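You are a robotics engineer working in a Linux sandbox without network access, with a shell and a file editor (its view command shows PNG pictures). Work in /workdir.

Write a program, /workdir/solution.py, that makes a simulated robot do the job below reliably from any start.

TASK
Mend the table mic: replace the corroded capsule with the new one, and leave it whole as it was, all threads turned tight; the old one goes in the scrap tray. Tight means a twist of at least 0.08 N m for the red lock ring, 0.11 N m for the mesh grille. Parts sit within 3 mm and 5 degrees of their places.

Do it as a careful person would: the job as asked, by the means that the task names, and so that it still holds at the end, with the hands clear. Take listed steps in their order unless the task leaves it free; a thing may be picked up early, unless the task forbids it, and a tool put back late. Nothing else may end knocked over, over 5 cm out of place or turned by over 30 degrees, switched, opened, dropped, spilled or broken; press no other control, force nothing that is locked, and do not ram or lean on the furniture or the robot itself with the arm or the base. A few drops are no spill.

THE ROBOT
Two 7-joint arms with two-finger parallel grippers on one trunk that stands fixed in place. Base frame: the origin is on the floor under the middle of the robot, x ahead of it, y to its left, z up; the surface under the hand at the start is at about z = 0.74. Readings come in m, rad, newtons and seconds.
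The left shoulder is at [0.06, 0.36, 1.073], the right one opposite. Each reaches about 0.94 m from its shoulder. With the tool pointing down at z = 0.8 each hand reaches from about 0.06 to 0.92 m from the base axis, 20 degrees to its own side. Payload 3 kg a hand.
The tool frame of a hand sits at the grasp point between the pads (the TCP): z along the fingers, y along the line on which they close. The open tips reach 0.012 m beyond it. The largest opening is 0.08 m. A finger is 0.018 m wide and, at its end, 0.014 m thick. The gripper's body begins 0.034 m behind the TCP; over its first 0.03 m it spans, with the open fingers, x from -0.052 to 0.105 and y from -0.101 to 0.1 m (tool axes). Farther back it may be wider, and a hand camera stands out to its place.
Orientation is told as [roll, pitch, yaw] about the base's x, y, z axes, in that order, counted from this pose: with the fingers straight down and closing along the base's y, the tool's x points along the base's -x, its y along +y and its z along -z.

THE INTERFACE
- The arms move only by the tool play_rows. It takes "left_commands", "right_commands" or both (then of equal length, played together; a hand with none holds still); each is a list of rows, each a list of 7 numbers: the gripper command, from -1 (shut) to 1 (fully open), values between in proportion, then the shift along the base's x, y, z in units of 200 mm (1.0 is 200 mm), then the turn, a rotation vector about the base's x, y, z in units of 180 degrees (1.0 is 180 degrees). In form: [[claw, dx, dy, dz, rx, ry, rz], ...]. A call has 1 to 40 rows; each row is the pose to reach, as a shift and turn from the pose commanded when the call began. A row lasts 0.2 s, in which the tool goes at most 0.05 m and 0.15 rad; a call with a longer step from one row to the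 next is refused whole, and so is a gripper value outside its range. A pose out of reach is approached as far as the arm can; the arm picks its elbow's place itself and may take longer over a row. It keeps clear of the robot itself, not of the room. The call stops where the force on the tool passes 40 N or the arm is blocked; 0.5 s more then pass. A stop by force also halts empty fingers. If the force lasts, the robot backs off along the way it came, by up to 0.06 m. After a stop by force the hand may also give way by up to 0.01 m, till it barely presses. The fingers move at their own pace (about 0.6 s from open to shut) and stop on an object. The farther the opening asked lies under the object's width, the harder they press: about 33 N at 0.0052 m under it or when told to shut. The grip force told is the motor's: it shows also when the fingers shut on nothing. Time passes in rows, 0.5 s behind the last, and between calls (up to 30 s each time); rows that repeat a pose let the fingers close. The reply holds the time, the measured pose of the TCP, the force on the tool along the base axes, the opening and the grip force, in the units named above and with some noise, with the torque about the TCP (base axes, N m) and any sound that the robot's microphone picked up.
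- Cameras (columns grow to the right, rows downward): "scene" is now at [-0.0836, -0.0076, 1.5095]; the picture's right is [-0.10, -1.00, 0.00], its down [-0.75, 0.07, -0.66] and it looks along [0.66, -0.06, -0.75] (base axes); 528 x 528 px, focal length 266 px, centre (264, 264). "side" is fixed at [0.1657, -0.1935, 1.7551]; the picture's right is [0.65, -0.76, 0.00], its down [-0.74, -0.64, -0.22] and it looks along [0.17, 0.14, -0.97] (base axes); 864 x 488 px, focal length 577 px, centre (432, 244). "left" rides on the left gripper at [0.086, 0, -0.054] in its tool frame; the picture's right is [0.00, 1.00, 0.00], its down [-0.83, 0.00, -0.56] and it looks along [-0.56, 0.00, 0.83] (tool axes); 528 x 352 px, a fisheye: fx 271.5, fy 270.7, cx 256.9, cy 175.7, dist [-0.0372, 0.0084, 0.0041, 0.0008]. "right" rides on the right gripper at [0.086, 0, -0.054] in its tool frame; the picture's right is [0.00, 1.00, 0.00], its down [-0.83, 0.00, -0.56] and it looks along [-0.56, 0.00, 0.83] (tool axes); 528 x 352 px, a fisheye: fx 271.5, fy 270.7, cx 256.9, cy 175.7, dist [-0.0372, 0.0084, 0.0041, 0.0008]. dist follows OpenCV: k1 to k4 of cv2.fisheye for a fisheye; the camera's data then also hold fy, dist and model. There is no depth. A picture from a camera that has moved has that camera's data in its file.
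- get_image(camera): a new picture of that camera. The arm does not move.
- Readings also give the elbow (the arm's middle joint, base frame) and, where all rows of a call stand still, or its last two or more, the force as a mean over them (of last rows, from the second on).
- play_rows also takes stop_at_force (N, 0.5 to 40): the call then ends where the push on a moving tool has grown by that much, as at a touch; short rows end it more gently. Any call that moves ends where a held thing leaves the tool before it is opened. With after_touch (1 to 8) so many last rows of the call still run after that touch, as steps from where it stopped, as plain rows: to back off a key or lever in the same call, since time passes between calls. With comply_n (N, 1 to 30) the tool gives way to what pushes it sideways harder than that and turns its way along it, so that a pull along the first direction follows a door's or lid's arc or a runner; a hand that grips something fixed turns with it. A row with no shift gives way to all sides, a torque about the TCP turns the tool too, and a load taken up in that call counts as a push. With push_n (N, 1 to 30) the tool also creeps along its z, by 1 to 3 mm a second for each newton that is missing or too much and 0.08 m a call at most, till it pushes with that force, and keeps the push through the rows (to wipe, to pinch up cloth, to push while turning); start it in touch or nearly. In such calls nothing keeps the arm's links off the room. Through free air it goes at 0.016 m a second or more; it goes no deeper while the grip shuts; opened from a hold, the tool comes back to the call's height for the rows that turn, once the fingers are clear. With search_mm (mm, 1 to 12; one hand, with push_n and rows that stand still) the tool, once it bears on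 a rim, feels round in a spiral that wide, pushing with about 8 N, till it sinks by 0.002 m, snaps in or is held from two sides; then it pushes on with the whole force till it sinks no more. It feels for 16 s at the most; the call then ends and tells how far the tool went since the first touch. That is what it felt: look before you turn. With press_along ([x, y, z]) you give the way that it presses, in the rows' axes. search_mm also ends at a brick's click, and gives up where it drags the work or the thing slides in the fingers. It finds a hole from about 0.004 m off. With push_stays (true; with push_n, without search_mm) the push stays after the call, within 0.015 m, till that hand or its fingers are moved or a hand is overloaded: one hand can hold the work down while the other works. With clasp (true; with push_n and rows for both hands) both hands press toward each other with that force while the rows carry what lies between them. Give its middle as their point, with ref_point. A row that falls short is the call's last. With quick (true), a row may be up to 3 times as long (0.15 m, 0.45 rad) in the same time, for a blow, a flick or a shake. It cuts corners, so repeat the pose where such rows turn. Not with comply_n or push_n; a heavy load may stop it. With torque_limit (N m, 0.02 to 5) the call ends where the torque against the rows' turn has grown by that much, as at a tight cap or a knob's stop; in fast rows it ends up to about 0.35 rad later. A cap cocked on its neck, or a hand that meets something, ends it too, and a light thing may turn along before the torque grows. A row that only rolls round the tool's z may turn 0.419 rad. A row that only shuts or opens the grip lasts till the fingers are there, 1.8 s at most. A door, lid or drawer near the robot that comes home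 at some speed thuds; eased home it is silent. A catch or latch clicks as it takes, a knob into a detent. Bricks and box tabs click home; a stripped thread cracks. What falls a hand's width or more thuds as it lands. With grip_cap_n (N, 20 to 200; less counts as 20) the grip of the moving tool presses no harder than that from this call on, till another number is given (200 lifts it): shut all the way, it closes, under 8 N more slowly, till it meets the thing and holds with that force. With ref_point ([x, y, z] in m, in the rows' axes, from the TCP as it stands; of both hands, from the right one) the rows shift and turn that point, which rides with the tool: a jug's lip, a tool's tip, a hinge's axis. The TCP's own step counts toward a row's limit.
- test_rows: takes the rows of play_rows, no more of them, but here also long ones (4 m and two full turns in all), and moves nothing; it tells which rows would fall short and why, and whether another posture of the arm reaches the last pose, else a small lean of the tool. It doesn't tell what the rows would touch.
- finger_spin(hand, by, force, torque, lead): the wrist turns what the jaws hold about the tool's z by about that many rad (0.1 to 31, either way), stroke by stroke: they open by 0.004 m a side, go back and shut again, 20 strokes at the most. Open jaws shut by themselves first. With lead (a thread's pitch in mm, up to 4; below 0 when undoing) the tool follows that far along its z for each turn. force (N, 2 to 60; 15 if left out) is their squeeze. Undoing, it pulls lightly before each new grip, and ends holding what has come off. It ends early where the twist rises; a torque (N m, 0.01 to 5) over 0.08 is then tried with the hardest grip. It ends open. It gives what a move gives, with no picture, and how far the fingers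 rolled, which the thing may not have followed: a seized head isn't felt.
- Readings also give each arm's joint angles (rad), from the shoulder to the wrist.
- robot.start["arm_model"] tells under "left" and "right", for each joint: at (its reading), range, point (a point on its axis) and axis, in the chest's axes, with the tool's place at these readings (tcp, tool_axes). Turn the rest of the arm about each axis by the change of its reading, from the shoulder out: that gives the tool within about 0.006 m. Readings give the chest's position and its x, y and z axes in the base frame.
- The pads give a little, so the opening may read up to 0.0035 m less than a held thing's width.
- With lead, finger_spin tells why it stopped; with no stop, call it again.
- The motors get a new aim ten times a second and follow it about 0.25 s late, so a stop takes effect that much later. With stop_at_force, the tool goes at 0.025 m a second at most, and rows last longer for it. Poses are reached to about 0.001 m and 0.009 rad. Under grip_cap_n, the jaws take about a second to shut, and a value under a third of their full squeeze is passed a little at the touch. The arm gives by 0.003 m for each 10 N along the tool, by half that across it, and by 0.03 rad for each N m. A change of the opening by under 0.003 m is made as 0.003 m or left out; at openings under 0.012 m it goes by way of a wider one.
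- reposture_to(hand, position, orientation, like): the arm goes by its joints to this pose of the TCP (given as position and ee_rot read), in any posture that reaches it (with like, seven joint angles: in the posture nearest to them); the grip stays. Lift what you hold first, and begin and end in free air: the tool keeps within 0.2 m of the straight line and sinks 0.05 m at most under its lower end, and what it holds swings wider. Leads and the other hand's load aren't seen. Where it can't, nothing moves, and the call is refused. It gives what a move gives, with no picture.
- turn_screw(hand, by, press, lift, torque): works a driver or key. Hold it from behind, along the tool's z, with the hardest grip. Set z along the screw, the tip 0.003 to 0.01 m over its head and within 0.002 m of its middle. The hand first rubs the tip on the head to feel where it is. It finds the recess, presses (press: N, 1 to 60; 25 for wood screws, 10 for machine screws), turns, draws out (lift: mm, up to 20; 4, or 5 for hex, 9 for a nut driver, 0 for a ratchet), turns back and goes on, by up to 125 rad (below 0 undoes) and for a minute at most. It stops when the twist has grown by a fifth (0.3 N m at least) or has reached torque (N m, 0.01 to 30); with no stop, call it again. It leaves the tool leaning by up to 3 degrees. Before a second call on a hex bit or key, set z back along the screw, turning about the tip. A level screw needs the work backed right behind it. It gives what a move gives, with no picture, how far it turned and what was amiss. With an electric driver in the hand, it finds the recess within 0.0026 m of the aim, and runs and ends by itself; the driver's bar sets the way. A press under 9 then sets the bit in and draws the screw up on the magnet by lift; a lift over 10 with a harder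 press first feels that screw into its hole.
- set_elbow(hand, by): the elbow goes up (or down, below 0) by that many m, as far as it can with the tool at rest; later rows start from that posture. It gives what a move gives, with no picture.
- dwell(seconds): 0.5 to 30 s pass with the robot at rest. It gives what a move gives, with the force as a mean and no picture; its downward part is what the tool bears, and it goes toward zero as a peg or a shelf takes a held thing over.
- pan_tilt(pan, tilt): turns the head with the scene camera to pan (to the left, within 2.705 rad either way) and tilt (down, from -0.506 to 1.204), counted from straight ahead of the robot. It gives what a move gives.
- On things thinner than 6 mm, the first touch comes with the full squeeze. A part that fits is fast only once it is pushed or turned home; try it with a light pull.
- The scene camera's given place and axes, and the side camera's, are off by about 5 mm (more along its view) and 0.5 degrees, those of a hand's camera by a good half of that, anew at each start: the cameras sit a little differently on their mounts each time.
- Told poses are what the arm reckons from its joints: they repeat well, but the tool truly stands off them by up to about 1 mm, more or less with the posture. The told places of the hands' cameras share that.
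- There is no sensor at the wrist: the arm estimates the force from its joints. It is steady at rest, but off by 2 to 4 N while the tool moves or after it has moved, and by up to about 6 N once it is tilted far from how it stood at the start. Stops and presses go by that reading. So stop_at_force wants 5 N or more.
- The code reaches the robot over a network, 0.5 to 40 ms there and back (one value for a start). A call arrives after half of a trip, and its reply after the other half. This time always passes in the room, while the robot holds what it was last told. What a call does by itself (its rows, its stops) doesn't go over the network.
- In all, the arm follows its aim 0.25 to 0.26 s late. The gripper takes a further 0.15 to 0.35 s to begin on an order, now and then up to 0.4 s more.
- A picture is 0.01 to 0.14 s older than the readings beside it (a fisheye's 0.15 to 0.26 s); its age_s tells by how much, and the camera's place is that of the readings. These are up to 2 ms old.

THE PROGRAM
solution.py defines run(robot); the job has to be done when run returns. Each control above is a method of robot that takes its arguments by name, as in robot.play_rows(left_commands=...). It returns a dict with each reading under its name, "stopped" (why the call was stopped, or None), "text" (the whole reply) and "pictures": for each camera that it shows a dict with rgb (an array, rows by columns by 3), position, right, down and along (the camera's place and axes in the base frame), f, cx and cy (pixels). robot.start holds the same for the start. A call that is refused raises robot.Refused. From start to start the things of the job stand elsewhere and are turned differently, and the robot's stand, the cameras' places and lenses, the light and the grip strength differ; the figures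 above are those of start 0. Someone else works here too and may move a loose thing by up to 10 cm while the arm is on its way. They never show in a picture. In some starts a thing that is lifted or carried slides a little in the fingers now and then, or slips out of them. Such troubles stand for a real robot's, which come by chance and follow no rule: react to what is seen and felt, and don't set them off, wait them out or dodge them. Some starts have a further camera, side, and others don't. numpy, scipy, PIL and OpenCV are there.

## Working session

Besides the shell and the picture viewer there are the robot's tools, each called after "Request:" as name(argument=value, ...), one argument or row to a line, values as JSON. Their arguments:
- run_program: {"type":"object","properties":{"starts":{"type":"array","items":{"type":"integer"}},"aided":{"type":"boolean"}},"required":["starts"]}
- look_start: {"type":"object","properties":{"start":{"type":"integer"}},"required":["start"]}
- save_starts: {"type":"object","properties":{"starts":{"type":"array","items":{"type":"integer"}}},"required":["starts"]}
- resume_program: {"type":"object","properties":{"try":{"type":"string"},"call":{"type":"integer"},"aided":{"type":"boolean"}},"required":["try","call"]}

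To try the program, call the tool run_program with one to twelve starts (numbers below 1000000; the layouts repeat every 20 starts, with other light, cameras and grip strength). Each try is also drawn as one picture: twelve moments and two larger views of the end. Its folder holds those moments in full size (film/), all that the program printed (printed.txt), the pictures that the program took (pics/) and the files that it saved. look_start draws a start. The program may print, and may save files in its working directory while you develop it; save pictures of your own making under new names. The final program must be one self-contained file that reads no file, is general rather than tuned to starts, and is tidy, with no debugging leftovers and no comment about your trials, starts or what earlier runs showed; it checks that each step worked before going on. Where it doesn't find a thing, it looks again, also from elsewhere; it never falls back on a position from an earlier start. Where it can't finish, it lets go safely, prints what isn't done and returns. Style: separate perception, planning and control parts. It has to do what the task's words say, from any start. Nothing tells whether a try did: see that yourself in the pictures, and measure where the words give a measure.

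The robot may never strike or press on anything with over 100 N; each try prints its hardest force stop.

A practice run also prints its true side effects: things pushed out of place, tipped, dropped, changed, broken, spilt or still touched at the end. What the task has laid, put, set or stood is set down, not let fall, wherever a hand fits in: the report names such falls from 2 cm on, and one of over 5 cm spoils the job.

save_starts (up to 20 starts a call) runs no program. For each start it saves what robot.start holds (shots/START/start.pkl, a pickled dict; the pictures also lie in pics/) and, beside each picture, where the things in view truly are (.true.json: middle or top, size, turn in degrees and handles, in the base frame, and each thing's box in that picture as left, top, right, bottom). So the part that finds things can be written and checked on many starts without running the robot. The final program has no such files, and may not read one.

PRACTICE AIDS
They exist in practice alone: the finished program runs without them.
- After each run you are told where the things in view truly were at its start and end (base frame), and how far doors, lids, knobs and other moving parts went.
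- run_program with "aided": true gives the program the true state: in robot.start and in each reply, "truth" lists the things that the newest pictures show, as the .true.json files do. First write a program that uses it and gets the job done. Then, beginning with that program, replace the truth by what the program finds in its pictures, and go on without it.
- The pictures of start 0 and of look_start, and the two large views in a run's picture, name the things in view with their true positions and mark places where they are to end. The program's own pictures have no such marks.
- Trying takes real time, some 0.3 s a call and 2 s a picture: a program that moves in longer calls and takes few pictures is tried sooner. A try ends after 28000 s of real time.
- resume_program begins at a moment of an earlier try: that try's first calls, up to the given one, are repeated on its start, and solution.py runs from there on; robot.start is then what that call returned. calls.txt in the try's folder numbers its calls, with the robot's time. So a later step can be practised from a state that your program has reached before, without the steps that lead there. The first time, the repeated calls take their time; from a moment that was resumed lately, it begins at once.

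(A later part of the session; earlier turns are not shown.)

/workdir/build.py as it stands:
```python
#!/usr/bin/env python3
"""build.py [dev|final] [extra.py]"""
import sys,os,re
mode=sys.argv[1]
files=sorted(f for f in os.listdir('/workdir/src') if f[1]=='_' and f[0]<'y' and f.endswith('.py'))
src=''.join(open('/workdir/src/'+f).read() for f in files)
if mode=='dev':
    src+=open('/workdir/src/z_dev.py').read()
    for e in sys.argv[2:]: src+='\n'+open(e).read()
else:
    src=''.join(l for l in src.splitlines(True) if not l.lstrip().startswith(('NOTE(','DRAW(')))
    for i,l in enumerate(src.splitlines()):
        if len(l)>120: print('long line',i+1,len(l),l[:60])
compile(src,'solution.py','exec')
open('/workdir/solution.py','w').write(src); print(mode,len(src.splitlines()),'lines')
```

```bash
cd /workdir && sed -n 1,340p src/e_job.py
```

```text
# ======================================================================================
# The job
# ======================================================================================

class Job:
    """Does the next step that the state of the bench calls for, until none is left."""

    TABLE_HEIGHT = 0.74
    MOST_SETBACKS, MOST_ALIKE = 30, 7
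    TIGHT, HARD_STOP = 0.14, 0.22  # N m: a little more than the threads need; clearly more, in any one reading
    NUDGE = 5 * DEG  # the mic may turn along by this much when a thread comes tight

    def __init__(self, robot):
        self.robot, self.sounds = robot, []
        self.left, self.right = self.arms = [Arm(robot, side, self.sounds) for side in ("left", "right")]
        self.bench = self.planner = self.mic_at_first = None
        self.calibrated, self.tight, self.scrapped, self.checked = [], set(), False, False
        self.unsure, self.lost_at, self.setbacks = set(), {}, []
        self.turns_in = dict.fromkeys(THREADED, THREAD_TURNS)

    # ---- The order of things

    def run(self):
        upset = False
        while self.has_patience:
            try:
                if upset:
                    self.clear_hands()
                while (step := self.next_step()):
                    NOTE("=====", step[0].__name__, [getattr(a, "side", a) for a in step[1:]])
                    self.unwind_arms()
                    step[0](*step[1:])
                print("The mic is mended.")
                return
            except (Setback, self.robot.Refused) as setback:
                print(f"Setback: {setback}")
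                NOTE("!!!!!", setback)
                self.setbacks.append(str(setback))
                upset = True
                if isinstance(setback, Lost):
                    self.lost_at[setback.body.name] = setback.body.middle
        self.give_up()

    def next_step(self):
        bench = self.bench
        if bench is None:
            return (self.find_bench,)
        for arm in (self.right, self.left):
            if arm not in self.calibrated:
                return self.calibrate, arm
        for name in PARTS:
            if name in self.unsure or (name not in bench.mounted and name not in bench.loose):
                return self.search, name
        if "old capsule" in bench.mounted:
            return self.take_off, bench.mounted[-1]
        if not (self.scrapped and bench.is_in_tray("old capsule")):
            return (self.scrap,)
        if bench.mounted == ["new capsule"] and not self.has_clicked():
            return (self.press_capsule,)
        if bench.mounted and bench.mounted[-1] in THREADED and bench.mounted[-1] not in self.tight:
            return self.tighten, bench.mounted[-1]
        if len(bench.mounted) < len(ASSEMBLY):
            return self.put_on, ASSEMBLY[len(bench.mounted)]
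        return None if self.checked else (self.check,)

    @property
    def has_patience(self):
        alike = max(map(self.setbacks.count, self.setbacks), default=0)
        return len(self.setbacks) < self.MOST_SETBACKS and alike < self.MOST_ALIKE

    def has_clicked(self, name="new capsule"):
        """Whether a part was heard to click home; only the new capsule does."""
        return name == "new capsule" and self.sounds[-1:] == ["snap"]

    def clear_hands(self):
        """Lets go safely, and takes the hands out of the way."""
        for arm in sorted(self.arms, key=lambda arm: arm.held is not None) if self.bench else ():
            if arm.held:
                arm.go(self.planner.from_above(arm.aim, arm.held)[0], step=0.01)
                self.set_down(arm, self.planner.free_spots(arm.held.name))
            elif not arm.is_home:
                arm.set_opening(max(arm.opening, arm.read("width") + LEEWAY))
                if arm.reaches([backed_off(arm.aim)]):
                    arm.go(backed_off(arm.aim), step=0.015)
            self.send_home(arm)

    def give_up(self):
        for _ in range(3):
            try:
                self.clear_hands()
                break
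            except (Setback, self.robot.Refused) as setback:
                print(f"Setback: {setback}")
        mounted, undone = self.bench.mounted if self.bench else ["old capsule"], []
        if not (self.bench and self.bench.is_in_tray("old capsule")):
            undone.append("the old capsule is not in the tray")
        for name in ASSEMBLY:
            if name not in mounted or "old capsule" in mounted:
                undone.append(f"the {name} has not been fitted")
            elif name in THREADED and name not in self.tight:
                undone.append(f"the {name} is not tight")
        print("Not done: " + "; ".join(undone or ["the last check"]) + ".")

    # ---- Moving and looking

    def other(self, arm):
        return self.right if arm is self.left else self.left

    def approach(self, plan):
        """Takes an arm to the first pose of a plan if it can carry it out and get home again; returns whether so."""
        arm = plan.arm
        for route in self.planner.routes(arm, plan.poses[0]):
            ways_home = self.planner.passages(plan.poses[-1], arm.home, arm.held)
            if any(arm.reaches(route + plan.poses[1:] + way) for way in ways_home):
                arm.go(*route, rest=2)
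                if not arm.held:
                    arm.set_opening(plan.opening)
                return True
        return False

    def begin(self, plans, alone=True):
        """Approaches the best plan that is within reach, if need be from home; returns that plan."""
        tried = []
        for plan in itertools.islice(plans, 10):
            if alone:
                self.send_home(self.other(plan.arm))
            if self.approach(plan):
                return plan
            tried.append(plan)
        away = [arm for arm in self.arms if not arm.is_home and any(plan.arm is arm for plan in tried)]
        if not away:
            raise NoWay("no pose for the next step is within reach")
        for arm in away:
            self.send_home(arm)
            arm.unwind()
        return self.begin(tried, alone)

    def send_home(self, arm):
        if arm.is_home or self.approach(Plan(arm, [arm.home])):
            return
        for high in itertools.islice(filter(lambda pose: arm.reaches([pose]), self.planner.escapes(arm)), 3):
            arm.go(high)
            arm.unwind()
            if arm.is_home or self.approach(Plan(arm, [arm.home])):
                return
        raise NoWay(f"the {arm.side} arm finds no way home")

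    def unwind_arms(self):
        for arm in self.arms:
            if self.bench and arm.is_wound_up:
                self.send_home(arm)
                arm.unwind()

    def view(self, arm):
        return View(arm.picture(), [arm.hand, self.other(arm).hand], arm.camera_error)

    def look(self, arm):
        """Takes a picture and notes where the mic and the loose things in it are now."""
        bench, view = self.bench, self.view(arm)
        if arm.held and PARTS[arm.held.name].squash and not is_in_hand(view, arm.pose.axes[:, 1], arm.load):
            raise arm.loss()
        view.hands += [arm.load] if arm.held else []
        for name, body in bench.loose.items():
            if view.shows(body.middle[None], bench.bodies(but=name)).all() and view.pixel_size(body.middle) < 1.5 * MM:
                found = find_thing(view, bench, name)
                if found and apart(found.middle, body.middle) > 12 * MM:
                    self.note(found)
        return view

    def note(self, body):
        """Takes note of a loose thing that has been seen from afar only."""
        self.bench.loose[body.name] = body
        self.unsure |= {body.name} & set(PARTS)

    def look_down(self, place, distance, yaw):
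        """The view of a place on the table, or None if no hand can take it."""
        arms = [self.left] if place[1] > -0.22 else [self.right]
        try:
            plans = self.planner.looks(arms, np.r_[place[:2], self.bench.board.centre[2]], distance, yaw, 20 * DEG)
            return self.look(self.begin(plans).arm)
        except NoWay:
            return None

    def inspect(self, name):
        """Looks closely at a part that was seen from afar; returns whether it is there."""
        bench = self.bench
        for yaw in (0, 1.6, -1.6):
            place = bench.loose[name].middle
            view = self.look_down(place, 0.2, yaw)
            earlier = bench.loose.pop(name)
            body = view and find_thing(view, bench, name)
            bench.loose[name] = body or earlier
            if body and apart(body.middle, place) < 0.06:
                self.unsure.discard(name)
                return True
        self.lost_at[name] = bench.loose.pop(name).middle
        self.unsure.discard(name)
        return False

    def survey(self, arm):
        """Looks over the board for the mic, the tray and what lies about."""
        bench = self.bench
        for shift, yaw in itertools.product((0, 0.12, -0.12), (0, -arm.sign * 1.2)):
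            self.begin(self.planner.looks([arm], bench.board.centre + [0, shift, 0], 0.4, yaw, 30 * DEG))
            view = self.view(arm)
            if not shift and not yaw:
                bench.board = find_board(view, bench.board.centre[2]) or bench.board
            bench.tray = find_tray(view, bench) or bench.tray
            mic = find_mic(view, bench)
            if mic is not None:
                bench.mic = mic
                for name in ["new capsule", "nest"]:
                    if name not in (*bench.mounted, *bench.loose) and (body := find_thing(view, bench, name)):
                        self.note(body)
                if bench.tray:
                    return
        raise Setback("the mic or the tray is not to be seen")

    def find_mic(self, arm):
        """Places the mic from where the hand stands; returns the view, or None if it has moved away."""
        view = self.look(arm)
        mic = find_mic(view, self.bench)
        if mic is None:
            self.survey(arm)
            return None
        moved, self.bench.mic = apart(mic, self.bench.mic), mic
        return view if moved < 10 * MM else None

    def stand_over_mic(self, arm, yaw):
        """Places the mic from straight above; returns the view."""
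        for _ in range(3):
            self.begin([Plan(arm, [Pose(self.bench.hover_place() + UP * 35 * MM, yaw)])])
            view = self.find_mic(arm)
            if view:
                return view
        raise Setback("the mic is not to be seen from above")

    def side_views(self):
        """Views of the top of the mic from several sides."""
        for yaw in (0, -2.2, -1.1):
            self.begin(self.planner.looks([self.left], self.bench.hover_place() - UP * 0.035, 0.17, yaw, -20 * DEG))
            view = self.find_mic(self.left)
            if view:
                yield view

    def height_on_mic(self, name):
        """How far over its seat a part sits on the mic, or None."""
        rises = (height_on_mic(view, self.bench, name) for view in self.side_views())
        return next((rise for rise in rises if rise is not None), None)

    def look_on_mic(self, name):
        """A part that has fallen onto the mic, if two views agree on it, or None."""
        seen = []
        for body in filter(None, (find_on_mic(view, self.bench, name) for view in self.side_views())):
            for other in seen:
                if np.linalg.norm(body.middle - other.middle) < 7 * MM:
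                    return Body(name, (body.base + other.base) / 2, body.axis + other.axis)
            seen.append(body)
        return None

    # ---- Steps that find things

    def find_bench(self):
        height = self.TABLE_HEIGHT + Bench.BOARD_THICKNESS
        board = find_board(View(self.robot.start["pictures"]["scene"]), height)
        if board is None:
            for arm in self.arms:
                arm.go(arm.home.at_height(max(arm.home.position[2], arm.aim.position[2])), arm.home)
        for pan, tilt in itertools.product((0, -0.5, 0.5), (0.9, 1.15)):
            if board is None:
                self.robot.pan_tilt(pan=pan, tilt=tilt)
                board = find_board(View(self.robot.get_image(camera="scene")["pictures"]["scene"]), height)
        if board is None:
            raise Setback("the board is not to be seen")
        self.bench = Bench(board)
        self.planner = Planner(self.bench, self.arms)

    def calibrate(self, arm):
        """Learns from views of the mic how this arm's camera and readings are off."""
        bench, views, mics = self.bench, [], []
        self.survey(arm)
        first, last = arm.yaw_range(bench.mic, (55 + 6 * len(self.setbacks)) * DEG)[::-arm.sign]
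        for share, pitch in ((0.25, 25), (0, 0), (0.5, 0), (1, 0), (1, -25)):
            yaw = first + share * (last - first)
            if pitch:
                self.begin(self.planner.looks([arm], bench.mic + UP * 0.1, 0.205, yaw, pitch * DEG))
            else:
                self.begin([Plan(arm, [Pose(bench.hover_place() + UP * 40 * MM, yaw)])])
            view = self.view(arm)
            mic = find_mic(view, bench)
            if mic is not None:
                views.append(view)
                mics.append(mic)
                bench.mic = mic
        result = calibrate(views, mics, bench) if len(views) >= 4 else None
        if result is None:
            raise Setback(f"the {arm.side} camera's views of the mic do not agree")
        arm.camera_error, bench.mic = result
        if self.calibrated:
            error = bench.mic - self.mic_at_first
            arm.correct_position(error if np.linalg.norm(error) < 4 * MM else UP * error[2])
            bench.mic = bench.mic - arm.position_error
        self.mic_at_first, bench.board.centre[2] = bench.mic, bench.mic[2]
        self.calibrated.append(arm)

    def search(self, name):
        """Looks for a part where it was last seen, on the mic, and then on and round the board."""
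        bench = self.bench
        if name in bench.loose and self.inspect(name):
            return
        last = self.lost_at.get(name, bench.mic)
        if bench.takes(name) and (body := self.look_on_mic(name)):
            if sticks(name, (body.middle - bench.seated(name).middle)[2]) or angle_between(body.axis, UP) > 6 * DEG:
                self.lift_off(body)
            else:
                bench.mounted.append(name)
            return
        places = sorted(bench.board.grid(0.2, -0.02), key=lambda place: apart(place, last))
        for yaw, place in [(0, last), (1.6, last), (-1.6, last), *itertools.product((0, 1.6, -1.6), places)]:
            view = self.look_down(place, 0.3, yaw)
            if view and (body := find_thing(view, bench, name, enough=0.7)):
                self.note(body)
                if self.inspect(name):
                    return
        raise Setback(f"the {name} is not to be found")

    def check(self):
        """Looks once more at the tray and the mic, and takes the hands away."""
        self.begin(self.planner.looks([self.left], self.bench.tray.centre, 0.25, 0, 10 * DEG))
        self.bench.tray = find_tray(self.look(self.left), self.bench) or self.bench.tray
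        rise = self.height_on_mic("grille")
        if rise is None or rise > 1.5 * MM:
            self.tight.discard("grille")
            raise Setback("the grille does not look home")
        self.clear_hands()
        self.checked = True

    # ---- Steps that carry things

    def pick(self, name, grasps):
```

```bash
cd /workdir && sed -n 341,660p src/e_job.py; cat src/z_dev.py
```

```text
        """Picks up a loose part by one of grasps(body); returns the arm."""
        bench, seen_from = self.bench, None
        for _ in range(5):
            plan = self.begin(grasps(bench.loose[name]))
            arm = plan.arm
            if seen_from and arm.aim.is_near(seen_from, 15 * MM, 15 * DEG):
                break
            seen_from, earlier = arm.aim, bench.loose[name]
            body = find_thing(self.look(arm), bench, name)
            if not (body and body.rests_like(earlier)):
                self.note(body or earlier)
                raise Setback(f"the {name} is no longer as it was")
            bench.loose[name] = body
        else:
            raise Setback(f"the {name} does not look the same twice")
        pose = plan.poses[-1]
        try:
            arm.reach_for(name, pose)
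            held, width = gripped(bench.loose[name], arm.pose)
            arm.shut_on(name, width)
        except Setback:
            self.planner.missed_grasps.append(pose)
            self.unsure.add(name)
            raise
        arm.hold(held, pose.angles[1:])
        del bench.loose[name]
        self.unsure.discard(name)
        arm.go(arm.aim.shifted(UP * 15 * MM), self.planner.from_above(pose, held)[0], step=0.02)
        return arm

    def pick_to_carry(self, name, arms):
        """Picks up a loose part by any grasp; returns the arm. If it is hemmed in, moves its neighbour away."""
        bench = self.bench
        try:
            return self.pick(name, lambda body: self.planner.grasps_to_carry(arms, body))
        except NoWay:
            place = bench.loose[name].middle
            neighbours = cheapest((apart(body.middle, place), other) for other, body in bench.loose.items()
                                  if other in PARTS and other != name and apart(body.middle, place) < 0.19)
            if not neighbours:
                raise
        arm = self.pick(neighbours[0], lambda body: self.planner.grasps_to_carry(self.arms, body))
        self.set_down(arm, self.planner.free_spots(neighbours[0], place))
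        raise Setback(f"the {neighbours[0]} had to be moved out of the way")

    def set_down(self, arm, spots, suits=lambda body: True):
        bench = self.bench
        self.begin(self.planner.settings_down(arm, spots, suits))
        self.look(arm)
        _, (_, pose, _), opening = self.begin(self.planner.settings_down(arm, spots, suits))
        arm.go(pose.shifted(UP * 26 * MM), step=0.02)
        if PARTS[arm.held.name].squash:
            arm.touch(pose.shifted(-UP * 2 * MM), step=2 * MM)
        elif not arm.touch(pose.shifted(-UP * 25 * MM), step=2 * MM):
            raise Setback(f"the {arm.held.name} did not meet the ground")
        body = arm.load
        bench.loose[body.name] = body.moved(UP * (bench.ground(body.middle) - body.lowest))
        arm.set_opening(opening)
        arm.go(backed_off(arm.aim), step=0.015, rest=2)
        found = find_thing(self.view(arm), bench, body.name)
        if found and found.rests_like(bench.loose[body.name]):
            bench.loose[body.name] = found
        else:
            self.note(found or bench.loose[body.name])

    def scrap(self):
        """Sets the old capsule down in the tray; one that has fallen in is set down anew if a hand can get at it."""
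        bench, name = self.bench, "old capsule"
        if bench.is_in_tray(name) and not next(self.planner.grasps_to_carry([self.left], bench.loose[name]), None):
            self.scrapped = True
            return
        self.scrapped = False
        arm = self.left if self.left.held else self.pick_to_carry(name, self.arms)
        self.set_down(arm, [(0, bench.tray.centre)] if arm is self.left else self.planner.free_spots(name))
        self.scrapped = True

    def fetch(self, name):
        """Picks up a part so that it can be mounted, or else moves it to a better place; returns the arm."""
        arms = self.arms[::-1] if name == "new capsule" else self.arms
        try:
            arm = self.pick(name, lambda body: self.planner.grasps_to_mount(arms, body))
        except NoWay:
            axis = self.bench.loose[name].axis
            arm = self.pick_to_carry(name, arms)
            self.set_down(arm, self.planner.free_spots(name),
                          lambda body: (body.stands or body.axis @ axis < 0.9) and self.planner.lies_well(arms, body))
            raise Setback(f"the {name} had to be moved for a better grip") from None
        return self.turn_over(arm) if arm.load.is_upside_down else arm

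    def turn_over(self, giver):
        """Passes a part that is held upside down to the other hand; returns that arm."""
        taker, name = self.other(giver), giver.held.name
        self.begin(self.planner.offerings(giver))
        pose = self.begin(self.planner.takings(taker, giver), alone=False).poses[-1]
        taker.go(backed_off(pose, 45 * MM), step=0.02)
        taker.reach_for(name, pose)
        held, width = gripped(giver.load, taker.pose)
        taker.shut_on(name, width)
        giver.set_opening(giver.held_width + LEEWAY)
        taker.hold(held)
        giver.go(backed_off(giver.aim, 0.12), step=0.015)
        return taker

    # ---- Steps on the mic

    def stand_over(self, name, yaw):
        """Takes the left hand over the top part of the mic, and makes sure that it is there."""
        if height_on_mic(self.stand_over_mic(self.left, yaw), self.bench, name) is None:
            self.bench.mounted.pop()
            raise Setback(f"the {name} is not to be seen on the mic")

    def grip_on_mic(self, name, yaw):
        """Shuts the left hand on the top part of the mic."""
        arm = self.left
        self.stand_over(name, yaw)
        pose = grip_pose(self.as_screwed(name), yaw)
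        arm.set_opening(PARTS[name].width + LEEWAY)
        arm.go(backed_off(pose, 35 * MM), step=0.015)
        arm.reach_for(name, pose)
        arm.settle(pose)
        arm.shut_on(name)

    def as_screwed(self, name, more=0.0):
        """Where a part sits on the mic now, or after some more turns."""
        turns = np.clip(self.turns_in.get(name, THREAD_TURNS) + more, 0, THREAD_TURNS)
        return self.bench.seated(name, (THREAD_TURNS - turns) * THREAD_PITCH)

    def stroke_ends(self):
        return self.left.yaw_range(self.bench.mic, 20 * DEG)

    def screw(self, name, angle, rate=0.3, **options):
        """Turns the gripped part in by an angle, or out, within one stroke; returns whether it was stopped."""
        arm, (first, last) = self.left, self.stroke_ends()[::-1 if angle > 0 else 1]
        if abs(last - arm.aim.yaw) < self.NUDGE:
            arm.roll_back(grip_pose(self.as_screwed(name), first), PARTS[name].width + LEEWAY)
            arm.shut_on(name)
        start = arm.aim.yaw
        angle = np.sign(angle) * min(abs(angle), abs(last - start))
        pose = grip_pose(self.as_screwed(name, angle / TURN), start - angle).shifted(-UP * 0.7 * MM * (angle > 0))
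        try:
            return arm.twist(pose, rate, **options)
        finally:
            self.turns_in[name] += (start - arm.aim.yaw) / TURN

    def nudge(self, name, angle):
        """Turns the gripped part slowly and without pushing it aside, so that the mic stays put."""
        self.bench.mic = np.r_[self.left.pose.position[:2], self.bench.mic[2]]
        self.screw(name, angle, self.NUDGE)

    def comes_free(self, arm, held, watcher):
        """Lifts the gripped part a little, and goes back if the mic comes along; returns whether it stayed."""
        gripping = arm.aim
        arm.go(gripping.shifted(UP * 12 * MM), step=2 * MM, rest=2)
        if mic_is_lifted(self.view(watcher), self.bench, 12 * MM, held.in_base(arm.pose)):
            arm.go(gripping, step=2 * MM)
            return False
        return True

    def put_aside(self, held):
        """Takes a part that has come free away from the mic."""
        arm = self.left
        if held.name in THREADED:
            self.turns_in[held.name] = 0.0
        if held.name.endswith("capsule"):
            self.sounds.clear()
        arm.hold(held)
        arm.go(self.planner.from_above(arm.aim, held)[0], step=0.01)
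        if held.name == "old capsule":
            self.scrap()
        else:
            self.set_down(arm, self.planner.free_spots(held.name))

    def take_off(self, name):
        screwed = name in THREADED
        self.grip_on_mic(name, self.stroke_ends()[0] if screwed else 0.0)
        for _ in range(2 if screwed else 0):
            self.nudge(name, -3 * self.NUDGE)
        for _ in range(4 if screwed else 1):
            while screwed and self.turns_in[name] > -0.12:
                if self.screw(name, -(self.turns_in[name] + 0.18) * TURN):
                    raise Setback(f"the {name} does not turn")
            held = self.as_screwed(name).in_tool(self.left.pose)
            if self.comes_free(self.left, held, self.left):
                self.tight.discard(self.bench.mounted.pop())
                return self.put_aside(held)
            if screwed:
                self.turns_in[name] = 0.5
        raise Setback(f"the {name} does not come off")

    def lift_off(self, body):
        """Takes a part off the mic that is cocked on it or has stuck short of its seat."""
        arm = self.left
        pose = self.begin(self.planner.liftings(arm, body)).poses[-1]
        arm.reach_for(body.name, pose)
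        held, width = gripped(body, arm.pose)
        arm.shut_on(body.name, width)
        if not self.comes_free(arm, held, arm):
            raise Setback(f"the {body.name} does not come off")
        self.put_aside(held)

    def put_on(self, name):
        bench, part = self.bench, PARTS[name]
        arm = self.fetch(name)
        for _ in range(3):
            plan = self.begin(self.planner.mountings(arm, arm.held, arm.held_width))
            if self.find_mic(arm):
                break
        watcher, yaw = self.other(arm), plan.poses[0].yaw
        self.begin(self.planner.watchings(watcher, plan), alone=False)
        for _ in range(3):
            self.align(arm, watcher, yaw)
            if self.lower(arm, watcher, yaw):
                break
        else:
            raise Setback(f"the {name} does not go onto the mic")
        mic = find_mic(self.view(watcher), bench, [arm.load])
        if not self.has_clicked(name) and (mic is None or apart(mic, bench.mic) > 6 * MM):
            raise Setback(f"the mic is not under the {name}")
        arm.set_opening(part.width + LEEWAY)
        bench.mounted.append(name)
        arm.go(backed_off(arm.aim), step=0.01)
        bench.mic = bench.mic if mic is None else mic
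        rise = height_on_mic(self.view(watcher), bench, name)
        self.send_home(watcher)
        if rise is None and not self.has_clicked(name):
            bench.mounted.pop()
            raise Setback(f"the {name} is not to be seen on its seat")

    def align(self, arm, watcher, yaw):
        """Brings the held part squarely over the mic, by the pictures of both hands."""
        bench = self.bench
        for _ in range(4):
            arm.settle(carrying(arm.held, bench.hover_place(), yaw))
            result = measure_mating(self.view(arm), self.view(watcher), bench, arm.pose, arm.load)
            if result is None:
                raise Setback(f"the {arm.held.name} is not to be seen in the hand")
            bench.mic, part = result
            NOTE(CHECK(bench.mic, part))
            arm.held = part.in_tool(arm.pose)
            if arm.pose.is_near(carrying(arm.held, bench.hover_place(), yaw), 2 * MM, 2 * DEG):
                return

    def lower(self, arm, watcher, yaw):
        """Feels the held part down onto the mic; returns whether it has got to its seat or has caught on."""
        name = arm.held.name
        part, home = PARTS[name], carrying(arm.held, self.bench.seated(name).base, yaw)
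        entry = home.shifted(UP * (part.entry - part.seat + 2 * MM))
        arm.settle(carrying(arm.held, self.bench.hover_place(), yaw))
        if arm.touch(entry):
            return self.has_clicked(name) or not self.comes_free(arm, arm.held, watcher)
        for aside in np.array([(0, 0, 0), (1, 0, 0), (-1, 0, 0), (0, 1, 0), (0, -1, 0)]) * MM:
            arm.settle(entry.shifted(aside))
            met = arm.touch(home.shifted(aside - UP * 4 * MM), step=1.5 * MM)
            rise = arm.pose.position[2] - home.position[2]
            NOTE("lowered", met, rise * 1000)
            if self.has_clicked(name) or (not sticks(name, rise) and (met or rise > -3 * MM or part.squash)):
                return True
            if not self.comes_free(arm, arm.held, watcher):
                return True
        return False

    def press_capsule(self):
        """Pushes the new capsule home with the shut fingertips."""
        arm = self.left
        self.stand_over("new capsule", 0.0)
        capsule = self.bench.seated("new capsule")
        top = Pose(capsule.point(capsule.shape.height + Hand.TIP), 0.0)
        arm.set_opening(0)
        arm.go(top.shifted(UP * 12 * MM), step=0.01)
        for force in (25, 31):
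            if not self.has_clicked() and arm.touch(top.shifted(-UP * 12 * MM), step=2 * MM):
                arm.feel(arm.aim.shifted(-UP * 15 * MM), force, 1 * MM)
        arm.go(top.shifted(UP * 30 * MM), step=5 * MM)
        if not self.has_clicked():
            raise Setback("the new capsule does not click home")

    def tighten(self, name):
        """Screws a part down: briskly while its thread is sure to be free, then bit by bit till it is tight."""
        arm, opening = self.left, PARTS[name].width + LEEWAY
        self.grip_on_mic(name, self.stroke_ends()[1])
        while (free := THREAD_TURNS - 0.12 - self.turns_in[name]) > 0.02:
            if self.screw(name, free * TURN, torque_limit=0.35):
                twist = arm.release_twist(opening)
                arm.shut_on(name)
                if twist > self.TIGHT:
                    break
        readings, twists = [arm.torque()], [0.0] * 3
        while self.turns_in[name] < THREAD_TURNS + 1.2:
            self.nudge(name, self.NUDGE)
            due = abs(self.turns_in[name] - THREAD_TURNS) < 0.03
            if not due and twists[-1] < self.TIGHT and arm.torque() < np.median(readings[-5:]) + 0.1:
                readings.append(arm.torque())
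                twists.append(0.0)
                continue
            twists.append(arm.release_twist(opening))
            NOTE("twist", self.turns_in[name], twists[-1])
            if twists[-1] > self.HARD_STOP or min(twists[-3:]) > self.TIGHT:
                break
            readings.append(arm.torque())
            arm.shut_on(name)
        arm.set_opening(opening)
        arm.go(backed_off(arm.aim), step=0.015)
        turns, self.turns_in[name] = self.turns_in[name], min(self.turns_in[name], THREAD_TURNS)
        if not THREAD_TURNS - 0.3 < turns < THREAD_TURNS + 1.2:
            self.take_off(name)
            raise Setback(f"the {name} did not run home on its thread")
        print(f"The {name} is tight at {twists[-1]:.2f} N m.")
        self.turns_in[name] = THREAD_TURNS
        self.tight.add(name)


def run(robot):
    Job(robot).run()


# ---- dev wrapper
import pickle, time, builtins, traceback
np.set_printoptions(suppress=True, precision=3, linewidth=250)
def log(*a):
    with open('log.txt', 'a') as f: f.write(' '.join(f'{v:.3f}' if isinstance(v, float) else str(v) for v in a) + '\n')
NOTE = log
SPY = [None]
def DRAW(scene): pass
def CHECK(mic, part):
    spy = SPY[0]
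    t, m = spy.thing({'old capsule': 'corroded', 'new capsule': 'new'}.get(part.name, part.name)), spy.thing('table mic')
    true = ((np.array(t['centre']) - [*m['centre'][:2], 0.749]) * 1000, t['tilt']) if t and m else ''
    return f"   CHECK part-mic est {(part.middle - mic) * 1000} tilt {np.degrees(angle_between(part.axis, UP)):.1f} true {true}"
class Spy:
    def __init__(s, r):
        s._r = r; s.start = r.start; s.Refused = r.Refused; s.n = 0; s.k = 0; s.last = r.start; s.truth = r.start.get('truth'); s.t0 = time.process_time(); s.seen = {}
    def __getattr__(s, name):
        f = getattr(s._r, name)
        def call(**kw):
            cpu = time.process_time() - s.t0; cpu = f'cpu {cpu:.1f}' if cpu > 1 else ''
            r = f(**kw); s.n += 1
            if r.get('truth'): s.truth = r['truth']
            opts = {k: v for k, v in kw.items() if not k.endswith('_commands')}
            if 'left_position' in r:
                s.last = r
                h = 'left' if 'left_commands' in kw else 'right' if 'right_commands' in kw else kw.get('hand', 'left')
                extra = [l[:150] for l in r['text'].split('\n') if not l.startswith(('t:', 'left_', 'right_', 'chest', 'head ')) and 'allow a turn' not in l and 'so far' not in l]
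                log(f"#{s.n}", str(r['t']), h[0], len(kw.get(h + '_commands', [])), r[h + '_position'], np.round(np.degrees(r[h + '_ee_rot'][::-1]), 1).tolist(), 'F', r.get(h + '_mean force', r[h + '_contact_force']), 'Tz', str(r[h + '_wrist_torque'][2]), 'w', str(r[h + '_width']), 'g', str(r[h + '_gripper_force']), opts or '', extra or '', cpu)
            elif name == 'get_image':
                s.k += 1; cam = kw['camera']; job = SPY[1]
                state = None
                if job.bench:
                    b = job.bench
                    state = dict(board=(b.board.centre.copy(), b.board.heading, b.board.half), tray=b.tray and (b.tray.centre, b.tray.heading, b.tray.half), mic=b.mic, mounted=list(b.mounted),
                                 loose={k: (v.base, v.axis) for k, v in b.loose.items()},
                                 arms={a.side: dict(cam=a.camera_error, pos=a.position_error, yaw=a.aim.yaw, held=a.held and (a.held.name, a.held.base, a.held.axis)) for a in job.arms})
                pickle.dump(dict(pic=r['pictures'][cam], truth=r.get('truth'), state=state, reply={k: v for k, v in s.last.items() if k != 'pictures'}), open(f'x{s.k:03d}_{cam}.pkl', 'wb'))
                log(f'#{s.n} pic x{s.k:03d}', cam, cpu)
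                for t in r.get('truth') or []:
                    if 'tilt' in t and any(k in t['name'] for k in ('capsule', 'grille', 'foam', 'ring', 'table mic', 'tray')):
                        now = (t['centre'], t['tilt'], t['yaw'] if 'mic' in t['name'] else 0)
                        old = s.seen.get(t['name'])
                        if old is None or np.abs(np.subtract(old[0], now[0])).max() > 0.0015 or abs(old[1] - now[1]) > 2 or abs(old[2] - now[2]) > 1:
                            s.seen[t['name']] = now; log('      T', t['name'], t['centre'], 'yaw', str(t['yaw']), 'tilt', t['tilt'])
            elif 'short' in r['text'] or name != 'test_rows' or cpu:
                log(f'#{s.n}', name, r['text'][:170], cpu)
            s.t0 = time.process_time()
            return r
        return call
    def thing(s, name):
        for t in s.truth or []:
            if name in t['name'] and 'centre' in t: return t
RESUME = None
def plain(o):
    if isinstance(o, (Bench, Slab, Pose)): return ('obj', type(o).__name__, {k: plain(v) for k, v in o.__dict__.items()})
    if isinstance(o, Body): return ('body', o.name, o.base, o.axis)
    if isinstance(o, dict): return {k: plain(v) for k, v in o.items()}
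    return o
def rich(o):
    if isinstance(o, tuple) and o and isinstance(o[0], str) and o[0] == 'obj':
        c = globals()[o[1]]; x = c.__new__(c); x.__dict__.update({k: rich(v) for k, v in o[2].items()}); return x
    if isinstance(o, tuple) and o and isinstance(o[0], str) and o[0] == 'body': return Body(*o[1:])
    if isinstance(o, dict): return {k: rich(v) for k, v in o.items()}
    return o
class DevJob(Job):
    MOST_SETBACKS = 8
    def next_step(s):
        if s.bench:
            st = dict(job={k: plain(v) for k, v in s.__dict__.items() if k not in ('robot', 'left', 'right', 'arms', 'planner', 'calibrated')}, cal=[a.side for a in s.calibrated],
                      arms=[{k: plain(v) for k, v in a.__dict__.items() if k not in ('robot', 'reply', 'sounds')} for a in s.arms], n=s.robot.n, k=s.robot.k)
            pickle.dump(st, open(f'state{s.robot.n:04d}.pkl', 'wb'))
        return super().next_step()
def run(robot):
    spy = Spy(robot)
    if RESUME:
        st = pickle.load(open(RESUME, 'rb')); job = DevJob.__new__(DevJob); job.__dict__.update(rich(st['job'])); job.robot = spy; job.arms = []
        for d in st['arms']:
            a = Arm.__new__(Arm); a.__dict__.update(rich(d)); a.robot = spy; a.sounds = job.sounds
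            a.reply = robot.start if 'left_position' in robot.start else spy.dwell(seconds=0.5); job.arms.append(a)
        job.left, job.right = job.arms; job.calibrated = [a for a in job.arms if a.side in st['cal']]; job.planner = Planner(job.bench, job.arms); spy.n, spy.k = st['n'], st['k']
    else:
        job = DevJob(spy)
    SPY[:] = [spy, job]
    if "PATCH" in globals(): PATCH(job)
    try:
        job.run()
    except Exception:
        log(traceback.format_exc()); raise
```

```bash
cd /workdir && cp -r src src_bak6 && python3 build.py dev
```

```text
dev 2211 lines
```

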